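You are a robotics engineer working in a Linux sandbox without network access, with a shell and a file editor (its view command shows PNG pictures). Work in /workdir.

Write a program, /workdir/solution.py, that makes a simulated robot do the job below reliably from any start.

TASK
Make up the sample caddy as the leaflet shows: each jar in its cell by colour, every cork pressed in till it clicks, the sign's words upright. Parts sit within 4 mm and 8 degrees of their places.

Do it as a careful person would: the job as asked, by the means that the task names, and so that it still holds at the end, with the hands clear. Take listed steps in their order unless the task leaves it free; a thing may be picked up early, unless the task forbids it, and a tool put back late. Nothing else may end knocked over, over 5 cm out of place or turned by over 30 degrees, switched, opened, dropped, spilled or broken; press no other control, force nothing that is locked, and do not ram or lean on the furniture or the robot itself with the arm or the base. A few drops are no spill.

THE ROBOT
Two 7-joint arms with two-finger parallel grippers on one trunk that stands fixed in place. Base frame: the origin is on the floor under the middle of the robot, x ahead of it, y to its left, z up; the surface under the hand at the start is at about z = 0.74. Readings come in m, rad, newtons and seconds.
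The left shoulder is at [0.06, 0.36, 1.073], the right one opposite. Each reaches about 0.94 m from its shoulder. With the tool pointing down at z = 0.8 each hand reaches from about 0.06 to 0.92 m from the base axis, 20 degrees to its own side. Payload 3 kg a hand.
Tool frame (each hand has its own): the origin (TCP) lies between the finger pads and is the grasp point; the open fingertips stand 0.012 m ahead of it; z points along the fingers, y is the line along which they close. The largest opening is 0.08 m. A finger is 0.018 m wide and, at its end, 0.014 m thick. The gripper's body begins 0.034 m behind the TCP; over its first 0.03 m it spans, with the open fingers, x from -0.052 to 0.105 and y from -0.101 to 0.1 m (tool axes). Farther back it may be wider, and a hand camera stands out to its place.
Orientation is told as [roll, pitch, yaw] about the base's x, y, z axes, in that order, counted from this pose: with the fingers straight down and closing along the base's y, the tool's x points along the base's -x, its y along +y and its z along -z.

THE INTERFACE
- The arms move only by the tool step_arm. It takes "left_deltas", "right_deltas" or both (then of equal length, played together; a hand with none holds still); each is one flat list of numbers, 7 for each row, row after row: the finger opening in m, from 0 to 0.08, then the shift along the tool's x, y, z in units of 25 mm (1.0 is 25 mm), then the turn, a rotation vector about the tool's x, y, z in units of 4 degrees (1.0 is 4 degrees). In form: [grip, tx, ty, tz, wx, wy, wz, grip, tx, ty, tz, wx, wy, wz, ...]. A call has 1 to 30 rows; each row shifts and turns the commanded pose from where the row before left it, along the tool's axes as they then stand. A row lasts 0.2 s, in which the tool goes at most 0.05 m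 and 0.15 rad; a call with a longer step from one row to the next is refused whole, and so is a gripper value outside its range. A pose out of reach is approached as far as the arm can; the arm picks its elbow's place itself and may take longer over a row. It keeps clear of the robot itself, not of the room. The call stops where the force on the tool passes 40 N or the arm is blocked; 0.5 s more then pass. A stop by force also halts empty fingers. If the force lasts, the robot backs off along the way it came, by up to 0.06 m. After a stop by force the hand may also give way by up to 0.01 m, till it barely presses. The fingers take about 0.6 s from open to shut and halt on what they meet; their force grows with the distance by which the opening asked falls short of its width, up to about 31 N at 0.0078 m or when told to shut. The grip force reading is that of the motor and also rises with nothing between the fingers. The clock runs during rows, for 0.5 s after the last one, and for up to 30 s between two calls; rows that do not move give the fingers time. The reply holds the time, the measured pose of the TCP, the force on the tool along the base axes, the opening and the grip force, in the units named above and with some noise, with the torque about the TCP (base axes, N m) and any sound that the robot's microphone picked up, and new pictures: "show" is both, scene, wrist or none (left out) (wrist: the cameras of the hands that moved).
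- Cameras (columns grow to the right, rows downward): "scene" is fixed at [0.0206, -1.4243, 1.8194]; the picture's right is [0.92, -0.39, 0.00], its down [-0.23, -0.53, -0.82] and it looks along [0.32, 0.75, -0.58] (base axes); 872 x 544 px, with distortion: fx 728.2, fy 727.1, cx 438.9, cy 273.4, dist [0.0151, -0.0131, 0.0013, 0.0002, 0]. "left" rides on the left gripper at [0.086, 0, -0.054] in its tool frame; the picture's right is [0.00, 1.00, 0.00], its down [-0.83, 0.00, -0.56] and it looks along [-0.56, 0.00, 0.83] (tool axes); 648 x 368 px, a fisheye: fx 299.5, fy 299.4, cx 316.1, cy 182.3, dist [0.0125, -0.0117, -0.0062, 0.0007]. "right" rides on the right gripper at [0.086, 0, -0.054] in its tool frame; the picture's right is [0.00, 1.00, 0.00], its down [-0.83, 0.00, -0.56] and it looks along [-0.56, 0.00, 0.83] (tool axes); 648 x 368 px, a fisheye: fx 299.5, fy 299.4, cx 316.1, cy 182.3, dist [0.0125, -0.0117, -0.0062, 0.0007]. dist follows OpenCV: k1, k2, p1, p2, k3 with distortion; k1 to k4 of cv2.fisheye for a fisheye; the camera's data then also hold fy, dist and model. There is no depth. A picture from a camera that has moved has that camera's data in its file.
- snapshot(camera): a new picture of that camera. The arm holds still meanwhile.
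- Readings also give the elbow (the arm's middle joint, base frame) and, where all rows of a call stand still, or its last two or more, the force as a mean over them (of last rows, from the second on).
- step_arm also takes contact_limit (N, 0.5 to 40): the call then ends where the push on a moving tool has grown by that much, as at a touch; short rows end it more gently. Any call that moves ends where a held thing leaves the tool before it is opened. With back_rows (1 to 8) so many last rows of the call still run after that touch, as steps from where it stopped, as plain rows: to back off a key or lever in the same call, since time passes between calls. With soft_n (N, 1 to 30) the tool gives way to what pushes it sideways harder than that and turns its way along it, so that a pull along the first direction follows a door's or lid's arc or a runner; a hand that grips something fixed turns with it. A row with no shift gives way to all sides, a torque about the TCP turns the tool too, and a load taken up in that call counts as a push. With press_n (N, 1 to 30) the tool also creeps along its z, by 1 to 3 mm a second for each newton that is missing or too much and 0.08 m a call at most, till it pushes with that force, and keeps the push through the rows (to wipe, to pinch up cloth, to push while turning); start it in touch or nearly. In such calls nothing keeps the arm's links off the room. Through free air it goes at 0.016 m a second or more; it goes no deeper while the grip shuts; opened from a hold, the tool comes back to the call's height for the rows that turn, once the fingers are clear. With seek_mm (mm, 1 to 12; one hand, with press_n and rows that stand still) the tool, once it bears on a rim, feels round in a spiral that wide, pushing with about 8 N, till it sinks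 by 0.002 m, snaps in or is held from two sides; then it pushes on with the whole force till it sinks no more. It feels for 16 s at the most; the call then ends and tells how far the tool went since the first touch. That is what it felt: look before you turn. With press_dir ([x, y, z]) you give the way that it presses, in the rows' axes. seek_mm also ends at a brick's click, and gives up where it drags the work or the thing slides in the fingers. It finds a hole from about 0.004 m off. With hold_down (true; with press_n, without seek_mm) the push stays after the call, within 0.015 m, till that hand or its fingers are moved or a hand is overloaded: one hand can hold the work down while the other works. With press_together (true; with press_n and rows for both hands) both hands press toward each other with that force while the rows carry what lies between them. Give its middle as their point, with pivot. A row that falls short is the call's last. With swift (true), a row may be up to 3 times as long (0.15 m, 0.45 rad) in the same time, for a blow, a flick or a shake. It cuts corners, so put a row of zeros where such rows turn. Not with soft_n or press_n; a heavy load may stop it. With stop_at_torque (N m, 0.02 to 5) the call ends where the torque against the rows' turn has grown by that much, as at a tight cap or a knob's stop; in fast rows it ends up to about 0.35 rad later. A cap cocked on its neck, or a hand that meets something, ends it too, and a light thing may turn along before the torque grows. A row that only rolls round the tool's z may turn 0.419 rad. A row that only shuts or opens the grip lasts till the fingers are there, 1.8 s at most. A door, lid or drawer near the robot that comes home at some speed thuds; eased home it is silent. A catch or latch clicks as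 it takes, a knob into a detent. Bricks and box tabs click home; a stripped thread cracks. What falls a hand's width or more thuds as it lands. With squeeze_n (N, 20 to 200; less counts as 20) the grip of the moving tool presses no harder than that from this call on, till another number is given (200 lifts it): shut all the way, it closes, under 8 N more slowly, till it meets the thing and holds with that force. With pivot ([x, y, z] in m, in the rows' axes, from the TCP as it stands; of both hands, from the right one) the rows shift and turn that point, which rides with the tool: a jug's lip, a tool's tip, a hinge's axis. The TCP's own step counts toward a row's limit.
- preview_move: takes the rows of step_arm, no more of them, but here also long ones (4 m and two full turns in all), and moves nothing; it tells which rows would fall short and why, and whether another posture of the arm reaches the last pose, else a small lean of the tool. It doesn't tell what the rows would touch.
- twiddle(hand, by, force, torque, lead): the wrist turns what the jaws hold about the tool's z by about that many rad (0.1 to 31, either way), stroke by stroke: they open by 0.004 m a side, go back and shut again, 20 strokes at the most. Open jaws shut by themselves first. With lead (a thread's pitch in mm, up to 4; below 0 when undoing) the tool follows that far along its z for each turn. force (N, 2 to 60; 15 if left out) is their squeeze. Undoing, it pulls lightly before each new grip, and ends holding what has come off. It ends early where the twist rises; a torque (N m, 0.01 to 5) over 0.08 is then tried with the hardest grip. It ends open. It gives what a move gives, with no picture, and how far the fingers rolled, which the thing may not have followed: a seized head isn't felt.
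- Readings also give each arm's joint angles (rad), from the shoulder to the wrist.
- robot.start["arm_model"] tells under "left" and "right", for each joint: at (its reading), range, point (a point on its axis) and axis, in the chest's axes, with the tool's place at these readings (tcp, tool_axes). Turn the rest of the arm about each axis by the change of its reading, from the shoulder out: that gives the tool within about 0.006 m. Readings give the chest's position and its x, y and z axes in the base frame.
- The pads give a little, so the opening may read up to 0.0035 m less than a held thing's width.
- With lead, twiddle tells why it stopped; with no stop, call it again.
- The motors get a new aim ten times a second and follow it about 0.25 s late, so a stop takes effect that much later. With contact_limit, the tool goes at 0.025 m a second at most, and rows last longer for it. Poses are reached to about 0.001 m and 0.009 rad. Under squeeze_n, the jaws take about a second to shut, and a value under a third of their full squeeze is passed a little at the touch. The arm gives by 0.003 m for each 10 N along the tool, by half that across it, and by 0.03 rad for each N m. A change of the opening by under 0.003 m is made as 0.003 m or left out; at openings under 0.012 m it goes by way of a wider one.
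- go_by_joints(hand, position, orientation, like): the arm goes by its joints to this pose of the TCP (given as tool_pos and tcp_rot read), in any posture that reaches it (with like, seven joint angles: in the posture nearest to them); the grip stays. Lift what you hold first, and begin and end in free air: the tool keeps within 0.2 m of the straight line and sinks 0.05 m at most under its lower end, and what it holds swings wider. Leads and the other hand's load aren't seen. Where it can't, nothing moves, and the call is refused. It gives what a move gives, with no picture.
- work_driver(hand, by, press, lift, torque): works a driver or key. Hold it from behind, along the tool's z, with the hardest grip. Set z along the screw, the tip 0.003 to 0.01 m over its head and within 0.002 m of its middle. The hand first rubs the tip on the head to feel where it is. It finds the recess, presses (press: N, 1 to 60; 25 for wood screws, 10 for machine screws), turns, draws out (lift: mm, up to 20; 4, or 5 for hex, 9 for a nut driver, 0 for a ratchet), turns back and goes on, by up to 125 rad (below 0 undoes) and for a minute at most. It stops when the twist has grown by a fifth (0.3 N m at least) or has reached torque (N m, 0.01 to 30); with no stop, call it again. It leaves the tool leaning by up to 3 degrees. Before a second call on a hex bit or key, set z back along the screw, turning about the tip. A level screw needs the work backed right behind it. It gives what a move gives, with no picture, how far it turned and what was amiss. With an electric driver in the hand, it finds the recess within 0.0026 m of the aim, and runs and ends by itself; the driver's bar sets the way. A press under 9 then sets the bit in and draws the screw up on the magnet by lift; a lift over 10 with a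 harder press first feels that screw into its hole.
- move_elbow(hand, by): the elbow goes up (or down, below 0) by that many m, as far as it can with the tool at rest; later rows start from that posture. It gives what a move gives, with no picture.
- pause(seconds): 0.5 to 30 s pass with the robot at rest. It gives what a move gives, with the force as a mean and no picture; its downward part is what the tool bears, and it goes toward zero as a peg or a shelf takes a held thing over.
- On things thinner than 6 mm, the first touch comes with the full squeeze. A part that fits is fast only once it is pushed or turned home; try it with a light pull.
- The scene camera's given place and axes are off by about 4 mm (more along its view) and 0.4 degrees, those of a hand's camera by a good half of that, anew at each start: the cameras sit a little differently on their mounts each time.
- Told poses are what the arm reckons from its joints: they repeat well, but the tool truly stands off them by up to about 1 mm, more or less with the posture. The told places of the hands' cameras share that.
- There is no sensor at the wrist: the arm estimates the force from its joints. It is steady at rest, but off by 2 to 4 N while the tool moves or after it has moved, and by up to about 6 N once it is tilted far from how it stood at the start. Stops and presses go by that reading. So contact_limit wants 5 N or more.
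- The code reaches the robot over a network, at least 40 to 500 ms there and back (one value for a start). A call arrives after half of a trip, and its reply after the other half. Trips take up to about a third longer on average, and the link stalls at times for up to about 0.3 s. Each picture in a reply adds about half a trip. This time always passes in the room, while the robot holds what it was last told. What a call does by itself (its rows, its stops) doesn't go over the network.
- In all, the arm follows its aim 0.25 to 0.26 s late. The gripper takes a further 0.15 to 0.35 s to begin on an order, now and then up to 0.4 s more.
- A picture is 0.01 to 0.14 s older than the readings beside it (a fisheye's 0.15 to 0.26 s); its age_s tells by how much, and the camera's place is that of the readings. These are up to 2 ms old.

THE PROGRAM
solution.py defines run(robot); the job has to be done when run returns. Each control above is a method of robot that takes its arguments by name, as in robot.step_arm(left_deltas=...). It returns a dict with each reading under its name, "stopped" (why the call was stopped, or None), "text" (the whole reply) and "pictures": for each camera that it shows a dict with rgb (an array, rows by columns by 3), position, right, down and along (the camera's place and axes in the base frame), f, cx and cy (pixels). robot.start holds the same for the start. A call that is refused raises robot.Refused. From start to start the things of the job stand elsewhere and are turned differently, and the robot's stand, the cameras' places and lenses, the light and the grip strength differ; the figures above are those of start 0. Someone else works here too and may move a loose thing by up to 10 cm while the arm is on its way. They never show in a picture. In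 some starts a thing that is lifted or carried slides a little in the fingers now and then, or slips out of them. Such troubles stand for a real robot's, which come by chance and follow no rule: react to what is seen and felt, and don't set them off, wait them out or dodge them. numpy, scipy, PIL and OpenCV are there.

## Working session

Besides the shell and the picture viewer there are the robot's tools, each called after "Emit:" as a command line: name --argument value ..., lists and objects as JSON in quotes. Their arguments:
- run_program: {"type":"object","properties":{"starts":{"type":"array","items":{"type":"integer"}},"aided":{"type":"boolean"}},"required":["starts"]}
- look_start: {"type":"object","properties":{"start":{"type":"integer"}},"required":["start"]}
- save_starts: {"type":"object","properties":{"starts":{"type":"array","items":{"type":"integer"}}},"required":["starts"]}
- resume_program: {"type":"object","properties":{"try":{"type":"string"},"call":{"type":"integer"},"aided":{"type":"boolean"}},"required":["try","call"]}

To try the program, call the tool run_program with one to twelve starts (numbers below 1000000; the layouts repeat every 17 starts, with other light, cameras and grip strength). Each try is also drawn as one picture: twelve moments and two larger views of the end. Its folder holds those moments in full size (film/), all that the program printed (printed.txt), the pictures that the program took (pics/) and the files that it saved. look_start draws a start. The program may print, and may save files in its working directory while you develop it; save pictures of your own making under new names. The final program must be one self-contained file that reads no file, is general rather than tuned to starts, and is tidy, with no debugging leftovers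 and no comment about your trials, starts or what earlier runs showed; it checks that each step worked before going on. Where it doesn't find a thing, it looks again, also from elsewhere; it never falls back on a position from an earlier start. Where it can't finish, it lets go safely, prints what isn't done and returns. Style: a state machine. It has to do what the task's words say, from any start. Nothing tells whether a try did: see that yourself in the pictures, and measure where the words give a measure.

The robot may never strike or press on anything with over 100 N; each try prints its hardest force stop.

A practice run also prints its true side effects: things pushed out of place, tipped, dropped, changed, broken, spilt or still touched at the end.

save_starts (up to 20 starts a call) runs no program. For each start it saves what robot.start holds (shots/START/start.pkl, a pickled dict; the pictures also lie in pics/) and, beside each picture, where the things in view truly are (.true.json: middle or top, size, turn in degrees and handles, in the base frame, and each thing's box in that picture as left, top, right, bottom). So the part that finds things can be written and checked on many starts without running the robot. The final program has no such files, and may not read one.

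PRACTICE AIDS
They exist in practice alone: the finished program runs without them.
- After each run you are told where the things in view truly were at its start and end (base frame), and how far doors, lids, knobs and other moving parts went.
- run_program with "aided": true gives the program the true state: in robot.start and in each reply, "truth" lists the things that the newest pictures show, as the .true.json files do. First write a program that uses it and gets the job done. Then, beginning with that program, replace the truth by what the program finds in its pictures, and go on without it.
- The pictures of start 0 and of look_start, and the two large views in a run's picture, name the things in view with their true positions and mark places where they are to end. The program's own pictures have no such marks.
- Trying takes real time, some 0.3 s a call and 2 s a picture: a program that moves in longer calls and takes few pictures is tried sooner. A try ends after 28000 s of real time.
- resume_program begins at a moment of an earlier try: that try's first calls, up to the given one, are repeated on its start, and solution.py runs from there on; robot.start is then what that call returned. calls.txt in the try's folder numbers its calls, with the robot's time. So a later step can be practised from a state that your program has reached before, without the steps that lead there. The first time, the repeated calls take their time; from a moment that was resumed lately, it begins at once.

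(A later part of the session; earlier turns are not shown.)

View /workdir/runs/011_start11/film.png

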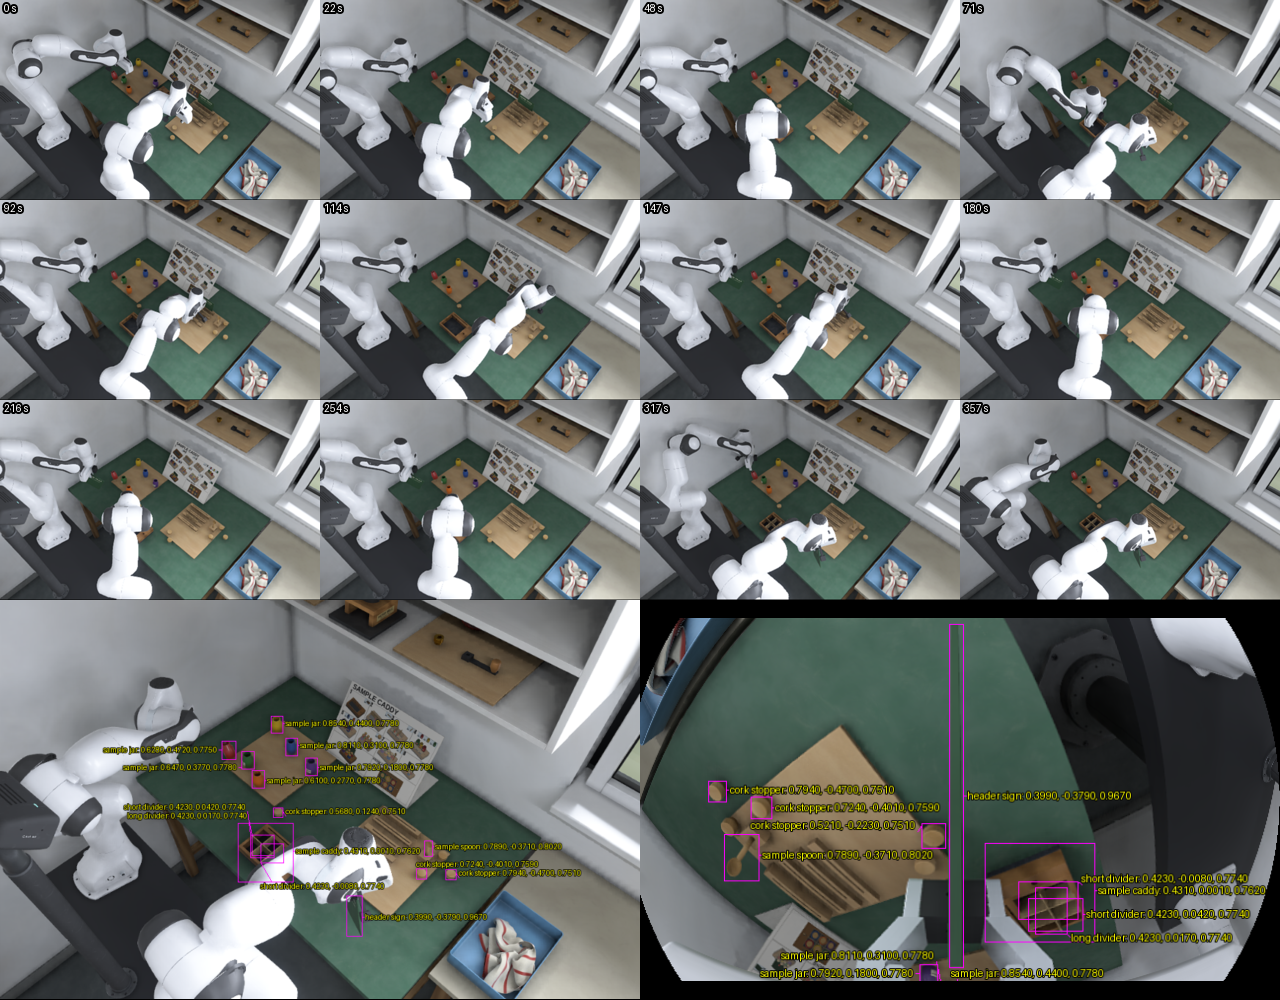

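```bash
cd /workdir && wc -l src/*.py dev/*.py && cat src/a_geom.py src/b_shapes.py src/c_parts.py
```

```text
    98 src/a_geom.py
   146 src/b_shapes.py
    91 src/c_parts.py
   210 src/d_vision.py
   168 src/e_find.py
   223 src/f_arm.py
    77 src/g_plan.py
   694 src/h_job.py
   100 dev/base.py
    23 dev/fake.py
    58 dev/hook.py
    45 dev/kin.py
    24 dev/kin_stubs.py
    32 dev/lay.py
    88 dev/m1.py
    31 dev/p1.py
    41 dev/p2.py
    42 dev/p3.py
    39 dev/p4.py
    19 dev/p5.py
    40 dev/rec.py
    16 dev/t1.py
     9 dev/t2.py
    28 dev/t3.py
    12 dev/t4.py
    11 dev/t5.py
     7 dev/t6.py
    23 dev/t7.py
    12 dev/t8.py
     3 dev/t9.py
    48 dev/tools.py
    36 dev/vz.py
  2494 total
"""Makes up the sample caddy as the leaflet shows it.

The job is a state machine (class Job): survey the table, bring the caddy within reach
of both arms, then put in the dividers, the jars, the corks, the spoon and the sign.
Things are found by laying their known edges over the pictures of the hand cameras.
Poses are 4 x 4 matrices in the base frame; lengths are in m, angles in degrees unless
they belong to a rotation vector or a joint.
"""
import collections
import copy
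import enum
import functools
import itertools
import math

import cv2
import numpy as np
from scipy.spatial.transform import Rotation

cv2.setNumThreads(1)


# ------------------------------------------------------------------ poses

X, Y, Z = np.eye(3)


def unit(vectors):
    vectors = np.asarray(vectors, float)
    return vectors / (np.linalg.norm(vectors, axis=-1, keepdims=True) + 1e-12)


def rotation(vector):
    return cv2.Rodrigues(np.asarray(vector, float))[0]


def rotation_vector(matrix):
    return Rotation.from_matrix(matrix).as_rotvec()


def frame(position=(0, 0, 0), axes=np.eye(3)):
    pose = np.eye(4)
    pose[:3, :3], pose[:3, 3] = axes, position
    return pose


def shift(x, y, z):
    return frame((x, y, z))


def turn(axis, degrees):
    return frame(axes=rotation(np.asarray(axis) * math.radians(degrees)))


def inverse(pose):
    return frame(-pose[:3, :3].T @ pose[:3, 3], pose[:3, :3].T)


def apply(pose, points):
    return np.asarray(points, float) @ pose[:3, :3].T + pose[:3, 3]


def origin(pose):
    return pose[:3, 3]


def moved(pose, offset):
    return frame(origin(pose) + offset, pose[:3, :3])


def placed(pose, position):
    return frame(position, pose[:3, :3])


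def heading(vector):
    return math.degrees(math.atan2(vector[1], vector[0]))


def angle(a, b):
    return math.degrees(math.acos(np.clip(unit(a) @ unit(b), -1, 1)))


def wrapped(degrees):
    return (degrees + 180) % 360 - 180


def grid(reach, step):
    """Offsets that fill a box of the given half sizes."""
    lines = [np.arange(-round(r / step), round(r / step) + 1) * step for r in reach]
    return np.stack(np.meshgrid(*lines, indexing="ij"), -1).reshape(-1, 3)


def tool_pose(position, yaw=0.0, lean=0.0, toward=0.0):
    """The fingers point down, turned by yaw, their tips then swung toward a heading."""
    swing = turn(Z, toward) @ turn(Y, -lean) @ turn(Z, -toward)
    return placed(swing @ turn(Z, yaw) @ turn(Y, 180), position)


# ------------------------------------------------------------------ shapes

def box(xs, ys, zs):
    return np.array([sorted(xs), sorted(ys), sorted(zs)], float).T


def path(*corners):
    return list(zip(corners, corners[1:]))


def rectangle(xs, ys, z):
    (x0, x1), (y0, y1) = xs, ys
    return path((x0, y0, z), (x1, y0, z), (x1, y1, z), (x0, y1, z), (x0, y0, z))


def box_edges(solid):
    """The top rim and the upright edges of a box that stands on something."""
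    xs, ys, (bottom, top) = solid.T
    return rectangle(xs, ys, top) + [((x, y, bottom), (x, y, top)) for x in xs for y in ys]


def circle(x, y, z, radius):
    return path(*[(x + radius * math.cos(a), y + radius * math.sin(a), z)
                  for a in np.linspace(0, 2 * math.pi, 17)])


def along_lines(lines, step):
    """Points spread over straight lines, and the direction of the line at each."""
    points, directions = [np.zeros((0, 3))], [np.zeros((0, 3))]
    for start, end in np.array(lines, float).reshape(-1, 2, 3):
        count = max(1, round(np.linalg.norm(end - start) / step))
        points.append(start + np.outer(np.arange(1, count + 1) / (count + 1), end - start))
        directions.append(np.tile(unit(end - start), (count, 1)))
    return np.vstack(points), np.vstack(directions)


class Blocks:
    """A shape made of boxes, with the straight edges that show in a picture."""

    def __init__(self, boxes, lines=(), step=0.005):
        self.boxes = np.array(boxes)
        self.points, self.directions = along_lines(lines, step)
        low, high = self.boxes[:, 0].min(0), self.boxes[:, 1].max(0)
        self.centre, self.radius = (low + high) / 2, np.linalg.norm(high - low) / 2

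    def skin(self):
        wires = sum((box_edges(b) + rectangle(*b.T[:2], b[0, 2]) for b in self.boxes), [])
        return np.vstack([along_lines(wires, 0.012)[0], [start for start, _ in wires]])

    def outline(self, eye):
        shown = ~self.hides(self.points, eye, -0.0002)
        return self.points[shown], self.directions[shown]

    def hides(self, points, eye, margin):
        rays = (eye - points)[:, None] + 1e-12
        low = (self.boxes[:, 0] - margin - points[:, None]) / rays
        high = (self.boxes[:, 1] + margin - points[:, None]) / rays
        enter, leave = np.minimum(low, high).max(2), np.maximum(low, high).min(2)
        return ((enter < leave) & (leave > 0) & (leave < 1)).any(1)

    def distance(self, points):
        out = np.maximum(self.boxes[:, 0] - points[:, None], points[:, None] - self.boxes[:, 1])
        return (np.linalg.norm(np.maximum(out, 0), axis=2) + np.minimum(out.max(2), 0)).min(1)


class Plate(Blocks):
    """A thin plate that stands on its long edge, along x; it shows its rim, or edge-on both faces."""

    def __init__(self, length, height):
        self.length, self.height = length, height
        super().__init__([box((-length / 2, length / 2), (-0.0015, 0.0015), (0, height))])
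        self.centre = np.array([0, 0, height / 2])
        rim = path(*[(x * length / 2, 0, z * height)
                     for x, z in ((-1, 0), (1, 0), (1, 1), (-1, 1), (-1, 0))])
        self.points, self.directions = along_lines(rim, 0.003)
        self.normals = np.cross(Y, self.directions)
        self.corners = Blocks(self.boxes, [(np.add(corner, 0.001 * Y), np.add(corner, -0.001 * Y))
                                           for corner, _ in rim], 0.0002)

    def outline(self, eye):
        side = 0.0015 * Y * np.sign(eye[1])
        facing = ((eye - self.points) * self.normals).sum(1, keepdims=True) > 0
        points = self.points + np.where(facing, -side, side)
        if abs(eye[1]) > 0.01:
            return points, self.directions
        facing = facing[:, 0]
        corners, across = self.corners.outline(eye)
        return (np.vstack([self.points[facing] + 0.0015 * Y, self.points[facing] - 0.0015 * Y, corners]),
                np.vstack([self.directions[facing]] * 2 + [across]))


class Lathe:
    """A round shape about z, given by its profile and the rings (radius, height) that show."""

    def __init__(self, profile, rings, step=0.003):
        self.radii, self.heights = np.array(profile, float).T
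        self.height, self.width = self.heights[-1], 2 * self.radii.max()
        self.centre = np.array([0, 0, self.height / 2])
        self.radius = math.hypot(self.height, self.width) / 2
        flank, slope = along_lines(path(*[(r, 0, z) for r, z in profile]), step)
        steep = slope[:, 2] > 0.6
        self.flank, self.slope = flank[steep], slope[steep]
        spots = np.array([(r, z, a) for r, z in rings
                          for a in np.arange(0, 2 * math.pi - 1e-6, 2 * math.pi / round(5 * r / step))])
        r, z, a = spots.T
        self.points = np.c_[r * np.cos(a), r * np.sin(a), z]
        self.directions = np.c_[-np.sin(a), np.cos(a), 0 * a]
        self.skin = np.array([start for r, z in profile for start, _ in circle(0, 0, z, r)])

    def outline(self, eye):
        (r, _, z), (dr, _, dz) = self.flank.T, self.slope.T
        cosine = (r + dr / dz * (eye[2] - z)) / (math.hypot(eye[0], eye[1]) + 1e-9)
        r, z, dr, dz, cosine = (np.tile(v[abs(cosine) < 0.9], 2) for v in (r, z, dr, dz, cosine))
        a = math.atan2(eye[1], eye[0]) + np.arccos(cosine) * np.repeat([1, -1], len(r) // 2)
        points = np.vstack([self.points, np.c_[r * np.cos(a), r * np.sin(a), z]])
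        directions = np.vstack([self.directions, np.c_[dr * np.cos(a), dr * np.sin(a), dz]])
        shown = ~self.hides(points, eye, -0.0003)
        return points[shown], directions[shown]

    def hides(self, points, eye, margin):
        rays = unit(eye - points)
        nearest = ((self.centre - points) * rays).sum(1, keepdims=True)
        steps = np.maximum(nearest - self.radius, 0) + self.radius * np.linspace(0.04, 2, 20)
        probes = points[:, None] + steps[..., None] * rays[:, None]
        return (self.distance(probes) < margin).any(1)

    def distance(self, points):
        z = points[..., 2]
        out = np.hypot(points[..., 0], points[..., 1]) - np.interp(z, self.heights, self.radii)
        beyond = np.maximum(-z, z - self.height)
        return np.where((out > 0) & (beyond > 0), np.hypot(out, beyond), np.maximum(out, beyond))


def gap(body, others):
    """The least distance between a (shape, pose) pair and other such pairs, 0.05 m at most."""
    shape, pose = body
    least = 0.05
    for other, other_pose in others:
        relative = inverse(pose) @ other_pose
        if shape.distance(apply(relative, other.centre)[None])[0] < other.radius + least:
            least = min(least, shape.distance(apply(relative, other.skin)).min(),
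                        other.distance(apply(inverse(relative), shape.skin)).min())
    return least


# ------------------------------------------------------------------ the things of the job

TABLE = 0.740
BOARD = 0.748

# The caddy's frame lies on the table under its middle: x toward the spoon, y toward the sign.
CADDY_FLOOR, CADDY_TOP = 0.014, 0.044
CAVITY_X, CAVITY_Y = (-0.088, 0.056), (-0.055, 0.040)
CAVITY_MIDDLE = (-0.016, -0.0075)
CELL_PITCH = 0.049
SLOT_MIDDLE = (-0.016, 0.056)
SPOON_HOLE = (0.080, -0.0075)

# The leaflet's view from above: (column from the spoon's end, row from the sign's side).
CELLS = {"red": (0, 0), "yellow": (1, 0), "green": (2, 0),
         "blue": (0, 1), "orange": (1, 1), "purple": (2, 1)}

# Middle and half width of the hue in degrees, then the ranges of saturation and value.
COLOURS = {
    "red": (1, 12, (0.50, 1), (0.12, 1)),
    "orange": (23, 8, (0.68, 1), (0.25, 1)),
    "yellow": (49, 10, (0.62, 1), (0.20, 1)),
    "green": (118, 22, (0.39, 1), (0.10, 1)),
    "blue": (222, 18, (0.35, 1), (0.12, 1)),
    "purple": (277, 28, (0.22, 1), (0.10, 1)),
    "tan": (34, 12, (0.20, 0.66), (0.25, 1)),
    "wood": (29, 14, (0.28, 0.8), (0.10, 1)),
    "table": (135, 55, (0.10, 0.45), (0.08, 1)),
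    "white": (0, 180, (0, 0.2), (0.3, 1)),
    "dark": (0, 180, (0, 0.35), (0, 0.22)),
}


def caddy_shape():
    xs, ys, up = (-0.098, 0.098), (-0.065, 0.065), (0, CADDY_TOP)
    walls = [box(xs, ys, (0, CADDY_FLOOR))]
    walls += [box(xs, pair, up) for pair in zip(ys, CAVITY_Y)]
    walls += [box(pair, ys, up) for pair in zip(xs, CAVITY_X)]
    (x, y), half = SLOT_MIDDLE, np.array([-1, 1])
    lines = rectangle(xs, ys, CADDY_TOP) + rectangle(CAVITY_X, CAVITY_Y, CADDY_TOP)
    lines += rectangle(x + 0.0655 * half, y + 0.0019 * half, CADDY_TOP)
    lines += rectangle(CAVITY_X, CAVITY_Y, CADDY_FLOOR) + circle(*SPOON_HOLE, CADDY_TOP, 0.0055)
    return Blocks(walls, lines)


def rack_shape():
    """The rack's frame lies on its board under the sign, with the axes of the plates."""
    rails = [box((-0.083, 0.083), (y - 0.009, y + 0.009), (0, height))
             for y, height in ((0, 0.025), (-0.045, 0.012), (-0.09, 0.012), (-0.135, 0.012))]
    solids = rails + [box((0.133, 0.167), (-0.067, -0.033), (0, 0.025))]
    board = box((-0.10, 0.20), (-0.30, 0.02), (TABLE - BOARD, 0))
    return Blocks(solids + [board], sum(map(box_edges, solids + [board]), []), 0.008)


@functools.lru_cache(maxsize=None)
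def hand_shape(opening_mm):
    """The fingers, the gripper's body, its camera and the wrist, in the tool frame."""
    solids = [box((-0.034, 0.034), (-0.103, 0.103), (-0.11, -0.034)),
              box((0.034, 0.105), (-0.02, 0.02), (-0.08, -0.036)),
              box((-0.052, 0.052), (-0.052, 0.052), (-0.26, -0.07))]
    for side in (-1, 1):
        for across, zs in (((0, 0.0145), (-0.007, 0.012)), ((0.004, 0.023), (-0.014, -0.003)),
                           ((0.010, 0.036), (-0.034, -0.011))):
            solids.append(box((-0.009, 0.009), side * (np.add(across, opening_mm / 2000)), zs))
    return Blocks(solids)


CADDY = caddy_shape()
RACK = rack_shape()
JAR_BOARD = Blocks([RACK.boxes[-1]], box_edges(RACK.boxes[-1]), 0.008)
LONG_DIVIDER = Plate(0.151, 0.040)
SHORT_DIVIDER = Plate(0.102, 0.040)
SIGN = Plate(0.130, 0.115)
JAR = Lathe([(0.0198, 0), (0.0213, 0.002), (0.0213, 0.0405), (0.0155, 0.0465), (0.0155, 0.060)],
            [(0.0208, 0.0005), (0.0155, 0.060), (0.0123, 0.060)])
CORK = Lathe([(0.0112, 0), (0.012, 0.009), (0.016, 0.0091), (0.016, 0.0215), (0.0147, 0.023)],
             [(0.0112, 0), (0.0158, 0.0091), (0.0155, 0.0225)], 0.0025)
SPOON = Lathe([(0.002, 0), (0.005, 0.004), (0.005, 0.075), (0.012, 0.085), (0.012, 0.099), (0.003, 0.109)],
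              [(0.003, 0.001)])
ON_JAR = shift(0, 0, 0.051)
FINGERTIPS = 0.012
PLATE_WIDTHS = (0.001, 0.005)

# The leans from upright at which round things come to rest.
TILTS = {JAR: (0, 20, 90), CORK: (0, 20, 62, 92, 180)}

# How near to its seat the hand takes a part at most, and how near shows that the part has gone in.
DEPTHS = {LONG_DIVIDER: (0.0, 0.020), SHORT_DIVIDER: (0.016, 0.022), JAR: (-0.001, 0.012),
          CORK: (0.0, 0.0055), SPOON: (-0.012, 0.018), SIGN: (-0.012, 0.018)}
```

```bash
cd /workdir && cat src/d_vision.py src/e_find.py
```

```text
# ------------------------------------------------------------------ seeing

def sample(image, pixels, method=cv2.INTER_LINEAR):
    """An image's values at pixels given as an array of rows by columns by two."""
    return cv2.remap(image, np.ascontiguousarray(pixels, np.float32), None, method)


class View:
    """One picture of a hand camera. `blockers` are the (shape, pose) pairs of the hands and their loads."""

    def __init__(self, picture, mount, blockers):
        self.rgb = np.asarray(picture["rgb"])
        axes = Rotation.from_matrix(np.array([picture[k] for k in ("right", "down", "along")]).T)
        self.told = frame(picture["position"], axes.as_matrix())
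        self.camera = self.told @ mount
        self.focal = np.array([picture["f"], picture["fy"]])
        self.middle = np.array([picture["cx"], picture["cy"]])
        self.distortion = picture["dist"]
        self.blockers = blockers

    @property
    def eye(self):
        return origin(self.camera)

    def project(self, points):
        local = (points - self.eye) @ self.camera[:3, :3]
        out = np.hypot(local[..., 0], local[..., 1]) + 1e-12
        off_axis = np.minimum(np.arctan2(out, local[..., 2]), 1.3)
        bent = off_axis * np.polyval([*self.distortion[::-1], 1], off_axis ** 2)
        return local[..., :2] * (bent / out)[..., None] * self.focal + self.middle

    def linearised(self, points):
        """The pixels of points, and how they move with a shift (point, base axis, pixel axis)."""
        pixels = self.project(points[:, None] + np.vstack([np.zeros(3), 1e-4 * np.eye(3)]))
        return pixels[:, 0], (pixels[:, 1:] - pixels[:, :1]) / 1e-4

    def shows(self, points, others=(), own=None):
        """Which points lie in the lens's circle with no hand or other thing before them."""
        half = np.array(self.rgb.shape[1::-1]) / 2
        off = self.project(points) - half
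        shown = (abs(off) < half - 4).all(1) & (np.linalg.norm(off, axis=1) < 0.93 * half[0])
        blockers = [(shape, pose) for shape, pose in self.blockers if shape is not own]
        for things, margin in ((blockers, 0.002), (others, 0.0)):
            for shape, pose in things:
                if shown.any():
                    back = inverse(pose)
                    shown[shown] = ~shape.hides(apply(back, points[shown]), apply(back, self.eye), margin)
        return shown

    def edges_of(self, shape, pose, others=()):
        """The shape's visible edge points, with pixels, pixel shifts and normals in the picture."""
        points, directions = shape.outline(apply(inverse(pose), self.eye))
        points, directions = apply(pose, points), directions @ pose[:3, :3].T
        shown = self.shows(points, others, shape)
        pixels, shifts = self.linearised(points[shown])
        along = unit(np.einsum("pa,pab->pb", directions[shown], shifts))
        return points[shown], pixels, shifts, np.c_[-along[:, 1], along[:, 0]]

    def smooth(self):
        return cv2.GaussianBlur(self.rgb.astype(np.float32), (0, 0), 0.7)

    def edge_field(self):
        """Cosine and sine of twice the gradient's direction, fading where the picture is flat."""
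        light = np.log(self.smooth + 25)
        dx, dy = (cv2.Sobel(light, -1, *order, scale=1 / 8) for order in ((1, 0), (0, 1)))
        tensor = np.dstack([(dx * dx).sum(2), (dy * dy).sum(2), (dx * dy).sum(2)])
        xx, yy, xy = cv2.split(cv2.GaussianBlur(tensor, (0, 0), 0.7))
        return np.dstack([xx - yy, 2 * xy]) / (xx + yy + 0.035 ** 2)[..., None]

    def has_colour(self, points, colour):
        middle, width, saturation, value = COLOURS[colour]
        found = sample(self.smooth, self.project(points)) / 255
        h, s, v = cv2.split(cv2.cvtColor(found, cv2.COLOR_RGB2HSV))
        return ((abs(wrapped(h - middle)) <= width) & (s >= saturation[0]) & (s <= saturation[1])
                & (v >= value[0]) & (v <= value[1]))

    def edge_strength(self, points):
        strength = cv2.GaussianBlur(np.linalg.norm(self.edge_field, axis=2), (0, 0), 2)
        return sample(strength, self.project(points))

    def nearest_edges(self, pixels, normals, reach):
        """How far along its normal the picture's edge lies from each pixel, and its contrast."""
        steps = np.arange(-reach - 1.5, reach + 1.6, 0.25)
        profile = sample(self.smooth, pixels[:, None] + normals[:, None] * steps[:, None], cv2.INTER_CUBIC)
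        contrast = np.linalg.norm(profile[:, 6:] - profile[:, :-6], axis=2)
        before, here, after = contrast[:, :-2], contrast[:, 1:-1], contrast[:, 2:]
        steps = steps[4:-4]
        merit = np.sqrt(here) * np.exp(-0.5 * (steps / reach) ** 2) * (here >= before) * (here > after)
        pick = np.arange(len(pixels)), merit.argmax(1)
        bend = np.minimum(before[pick] - 2 * here[pick] + after[pick], -1e-6)
        return steps[pick[1]] + 0.125 * (before[pick] - after[pick]) / bend, here[pick] * (merit[pick] > 0)


def match(shape, pose, views, offsets=np.zeros((1, 3)), others=()):
    """How well the pictures show the shape's edges, from 0 to 1, for each offset of the pose."""
    total, count = np.zeros(len(offsets)), 0
    for view in views:
        _, pixels, shifts, normals = view.edges_of(shape, pose, others)
        if len(pixels):
            spots = pixels + (offsets @ shifts.transpose(1, 0, 2).reshape(3, -1)).reshape(len(offsets), -1, 2)
            wanted = np.c_[normals[:, 0] ** 2 - normals[:, 1] ** 2, 2 * normals.prod(1)]
            total += sample(view.edge_field, spots).reshape(len(offsets), -1) @ wanted.ravel()
            count += len(pixels)
    return total / (count + 10)


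def search(shape, poses, views, offsets, others=()):
    """The best (match, pose) among the poses, each tried at all the offsets."""
    best = -1.0, poses[0]
    for pose in poses:
        scores = match(shape, pose, views, offsets, others)
        if scores.max() > best[0]:
            best = scores.max(), moved(pose, offsets[scores.argmax()])
    return best


def edge_equations(shape, pose, view, others, reach):
    """Points, pixel misses and the misses' gradients, weighted against stray edges."""
    points, pixels, shifts, normals = view.edges_of(shape, pose, others)
    if not len(points):
        return points, np.zeros(0), points
    miss, contrast = view.nearest_edges(pixels, normals, reach)
    weight = np.clip(contrast / 25 - 0.15, 0, 1) / np.sqrt(1 + (miss / (0.3 * reach)) ** 2) / reach
    return points, miss * weight, np.einsum("pab,pb->pa", shifts, normals) * weight[:, None]


def twisted(pose, about, twist):
    """The pose after a shift and a turn that are given in the frame `about`."""
    return about @ frame(twist[:3], rotation(twist[3:])) @ inverse(about) @ pose


def twist_rows(points, gradients, about):
    axes = about[:3, :3]
    return np.hstack([gradients @ axes, np.cross(points - origin(about), gradients) @ axes])


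def fit(shape, pose, views, freedom, axes=np.eye(3), others=(), reaches=(4, 3, 2, 2, 1.5, 1.5)):
    """Lays the shape's edges on those of the pictures.

    `freedom` tells how far the shape may shift along and turn about `axes`.
    """
    spread = np.r_[freedom[:3], np.radians(freedom[3:])]
    start, gone = pose, np.zeros(6)
    about = frame(apply(pose, shape.centre), axes)
    for reach in reaches:
        points, misses, gradients = (np.concatenate(part) for part in zip(
            *(edge_equations(shape, pose, view, others, reach) for view in views)))
        rows = twist_rows(points, gradients, about) * spread
        gone += np.linalg.solve(rows.T @ rows + np.eye(6), rows.T @ misses - gone)
        pose = twisted(start, about, gone * spread)
    return pose


def fit_mount(shape, pose, views):
    """How a camera sits off its told place, from its pictures of one shape that lies flat."""
    spread = np.r_[0.004, 0.004, 0, 0, 0, 0.05, [0.003] * 3, [0.005] * 3]
    start, about, gone = pose, frame(origin(pose)), np.zeros(12)
    mount = np.eye(4)
    for reach in (8, 6, 4, 3, 2, 2, 1.5, 1.5, 1.5):
        rows, misses = [], []
        for view in views:
            view.camera = view.told @ mount
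            points, miss, gradients = edge_equations(shape, pose, view, (), reach)
            rows.append(np.hstack([twist_rows(points, gradients, about),
                                   -twist_rows(points, gradients, view.camera)]) * spread)
            misses.append(miss)
        rows = np.vstack(rows)
        gone += np.linalg.solve(rows.T @ rows + np.eye(12), rows.T @ np.concatenate(misses) - gone)
        pose = twisted(start, about, (gone * spread)[:6])
        mount = twisted(np.eye(4), np.eye(4), (gone * spread)[6:])
    return mount, pose


def ground_map(views, measure, height, area):
    """Spots 5 mm apart over an area (x0, x1, y0, y1), and a measure's mean over the pictures."""
    xs, ys = np.arange(*area[:2], 0.005), np.arange(*area[2:], 0.005)
    spots = np.stack(np.meshgrid(xs, ys, [height], indexing="ij"), -1)[:, :, 0]
    votes, weights = np.zeros(spots.shape[:2]), np.zeros(spots.shape[:2])
    for view in views:
        steepness = unit(view.eye - spots)[..., 2]
        weight = steepness ** 4 * (steepness > 0.55)
        weight[weight > 0] *= view.shows(spots[weight > 0])
        votes += weight * measure(view, spots)
        weights += weight
    return spots, votes / (weights + 0.01)


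def colour_map(views, colour, height, area):
    return ground_map(views, lambda view, spots: view.has_colour(spots, colour), height, area)


def peaks(spots, share, size, count, least):
    """The spots about which a patch of that size is richest, the best first."""
    share = cv2.GaussianBlur(share, (0, 0), size / 0.015)
    found = []
    while len(found) < count and share.max() > least:
        found.append(spots.reshape(-1, 3)[share.argmax()])
        share[np.linalg.norm(spots - found[-1], axis=2) < size] = 0
    return found


def best_views(views, point, count=3):
    """The pictures that show a point from nearest by."""
    around = point + grid((0.02, 0.02, 0), 0.02)
    merit = [view.shows(around).mean() / np.linalg.norm(view.eye - point) ** 2 for view in views]
    return [views[i] for i in np.argsort(merit)[::-1][:count] if merit[i] > 0.3 * max(merit)]


# ------------------------------------------------------------------ finding things

FLAT = np.array([0.004, 0.004, 0, 0, 0, 3])
TUMBLED = np.array([0.004, 0.004, 0.003, 8, 8, 8])


def best(findings):
    """The best of some (match, pose) pairs."""
    return max(findings, key=lambda each: each[0], default=(0.0, None))


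def turned(shape, pose, axis, degrees):
    middle = frame(apply(pose, shape.centre))
    return middle @ turn(axis, degrees) @ inverse(middle) @ pose


def centred(shape, pose, spot):
    """The pose, shifted level so that the shape's middle comes over the spot."""
    return moved(pose, (spot - apply(pose, shape.centre)) * (1, 1, 0))


def settle(shape, pose, views, reach, turns=(0,), others=(), freedom=FLAT):
    """Looks for a shape that rests near a pose; gives (match, pose)."""
    poses = [turned(shape, pose, Z, degrees) for degrees in turns]
    offsets = grid((reach, reach, 0), np.clip(reach / 8, 0.001, 0.003))
    pose = fit(shape, search(shape, poses, views, offsets, others)[1], views, freedom, others=others)
    return match(shape, pose, views, others=others)[0], pose


def scan(shape, pose, views):
    """Looks for a flat-lying shape that has been pushed away from a pose."""
    offsets = grid((0.03, 0.03, 0), 0.003)
    rough = best(search(shape, [moved(turned(shape, pose, Z, degrees), tile) for degrees in range(-30, 31, 5)],
                        views, offsets) for tile in grid((0.12, 0.12, 0), 0.06) if np.linalg.norm(tile) < 0.15)
    return settle(shape, rough[1], views, 0.004, (-2, 0, 2))


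def find_caddy(views, area):
    """The caddy is looked for about dark patches amid wood, which could be its floor."""
    spots, dark = colour_map(views, "dark", TABLE + CADDY_FLOOR, area)
    wood = cv2.GaussianBlur(colour_map(views, "wood", TABLE + CADDY_TOP, area)[1], (0, 0), 8)
    bare = colour_map(views, "table", TABLE + CADDY_FLOOR, area)[1]
    found = (0.0, None)
    for spot in peaks(spots, dark * wood * (1 - 0.7 * bare), 0.06, 6, 0.005):
        near = best_views(views, spot)
        poses = [shift(*spot[:2], TABLE) @ turn(Z, yaw) @ shift(*np.negative(CAVITY_MIDDLE), 0)
                 for yaw in range(0, 360, 5)]
        rough = search(CADDY, poses, near, grid((0.036, 0.036, 0), 0.003))[1]
        found = best([found, settle(CADDY, rough, near, 0.004, (-2, 0, 2))])
        if found[0] > 0.6:
            break
    return found


def find_boards(views, area):
    """The rack and the jars' board, each as (match, pose), from the large tan patches."""
    boards = []
    for spot in peaks(*colour_map(views, "tan", BOARD, area), 0.25, 2, 0.3):
        near = best_views(views, spot)
        facing = centred(JAR_BOARD, shift(*spot) @ turn(Z, -90), spot)
        score, pose = settle(JAR_BOARD, facing, near, 0.054, range(-30, 31, 3))
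        boards.append((settle(RACK, pose, near, 0.006, (-1, 0, 1)), (score, pose)))
    boards.sort(key=lambda each: each[1][0] - each[0][0])
    return best(rack for rack, _ in boards[:1]), best(board for _, board in boards[1:])


def find_table(views):
    """The part of the table that the job is on, as (x0, x1, y0, y1)."""
    spots, bare = colour_map(views, "table", TABLE, (0.30, 0.80, -0.75, 0.85))
    ys = spots[0, bare.mean(0) > 0.3, 1]
    return (0.30, 1.08, ys[0], ys[-1]) if len(ys) > 100 else None


def find_room(views, area, behind):
    """What the hands must keep off: the table, what stands at its ends, and the leaflet.

    The leaflet is the white band that leans back on its easel beyond x = behind.
    """
    right, left = area[2:]
    room = [(Blocks([box((0.2, 1.3), (right, left), (0.6, TABLE)),
                     box((0.2, 1.3), (left, left + 0.2), (0.6, 1.5)),
                     box((0.2, 1.3), (right - 0.5, right), (0.6, 0.86))]), np.eye(4))]
    spots, white = colour_map(views, "white", TABLE + 0.015, (behind, behind + 0.06, right + 0.1, left - 0.1))
    band = (white > 0.5).sum(0) >= 2
    if band.sum() > 20:
        end = spots[0, band, 1].max()
        foot = np.median(spots[(white > 0.5).argmax(0)[band], 0, 0])
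        sheet = Blocks([box((0, 0.02), (end - 0.43, end), (0, 0.42))])
        room.append((sheet, shift(foot, 0, TABLE) @ turn(Y, 28)))
    return room


def resting_poses(shape, tilts):
    """The ways in which a round thing may rest on the table."""
    poses = []
    for tilt in tilts:
        for yaw in range(0, 360, 360 if tilt % 180 == 0 else 45 if tilt < 45 else 20):
            pose = turn(Z, yaw) @ turn(Y, tilt)
            poses.append(moved(pose, Z * (TABLE - apply(pose, shape.skin)[:, 2].min())))
    return poses


def find_round(shape, tilts, spot, views, reach, others=()):
    """Looks for a jar or a cork about a spot, on the table or on a board, however it rests."""
    offsets = grid((reach, reach, 0), 0.002)
    offsets = np.vstack([offsets + Z * lift for lift in (0, 0.004, 0.008)])
    found = []
    for tilt in tilts:
        poses = [centred(shape, pose, spot) for pose in resting_poses(shape, [tilt])]
        pose = fit(shape, search(shape, poses, views, offsets, others)[1], views, TUMBLED, others=others)
        found.append((match(shape, pose, views, others=others)[0], pose))
    return found


def find_jar(colour, views, area, others=()):
    """A jar is looked for about the patches of its colour."""
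    found = (0.0, None)
    for spot in peaks(*colour_map(views, colour, TABLE + 0.035, area), 0.05, 6, 0.12):
        near = best_views(views, spot)
        score, pose = best(find_round(JAR, TILTS[JAR], spot, near, 0.016, others))
        if colour_share(JAR, pose, near, colour) > 0.3:
            found = best([found, (score, pose)])
        if found[0] > 0.55:
            break
    return found


def colour_share(shape, pose, views, colour):
    """How much of a round thing's core has the colour in the pictures."""
    core = apply(pose, shape.centre + grid([shape.width / 4] * 3, shape.width / 8))
    seen = np.concatenate([view.has_colour(core[None], colour)[0, view.shows(core)] for view in views])
    return seen.sum() / (len(seen) + 1)


def find_corks(views, area, others=()):
    """Corks are looked for wherever the pictures are tan and not plain; the best come first."""
    height = TABLE + 0.017
    spots, tan = colour_map(views, "tan", height, area)
    busy = ground_map(views, View.edge_strength, height, area)[1]
    likely = (cv2.blur(tan, (3, 3)) > 0.5) & (cv2.blur(busy, (7, 7)) > 0.12)
    for shape, pose in others:
        likely[likely] = shape.distance(apply(inverse(pose), spots[likely] + 0.002 * Z)) > 0.008
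    offsets = np.vstack([grid((0.02, 0.02, 0), 0.0025) + Z * lift for lift in (0, 0.008)])
    poses = resting_poses(CORK, [0]) + resting_poses(CORK, [90])[::2]
    rough = []
    for row, column in np.unique(np.argwhere(likely) // 8, axis=0):
        spot = spots[0, 0] + np.array([8 * row + 3.5, 8 * column + 3.5, 0]) * 0.005
        near = best_views(views, spot)
        rough.append(search(CORK, [centred(CORK, pose, spot) for pose in poses], near, offsets, others))
    corks = []
    for score, pose in distinct(rough)[:12]:
        spot = apply(pose, CORK.centre)
        near = best_views(views, spot)
        score, pose = best(find_round(CORK, TILTS[CORK], spot, near, 0.008, others))
        if colour_share(CORK, pose, near, "tan") > 0.5 and gap((CORK, pose), others) > -0.005:
            corks.append((score, pose))
    return distinct(corks)


def distinct(corks):
    """Of (match, pose) pairs that overlap only the best is kept."""
    kept = []
    for score, pose in sorted(corks, key=lambda each: -each[0]):
        if all(np.linalg.norm(apply(pose, CORK.centre) - apply(other, CORK.centre)) > 0.028 for _, other in kept):
            kept.append((score, pose))
    return kept
```

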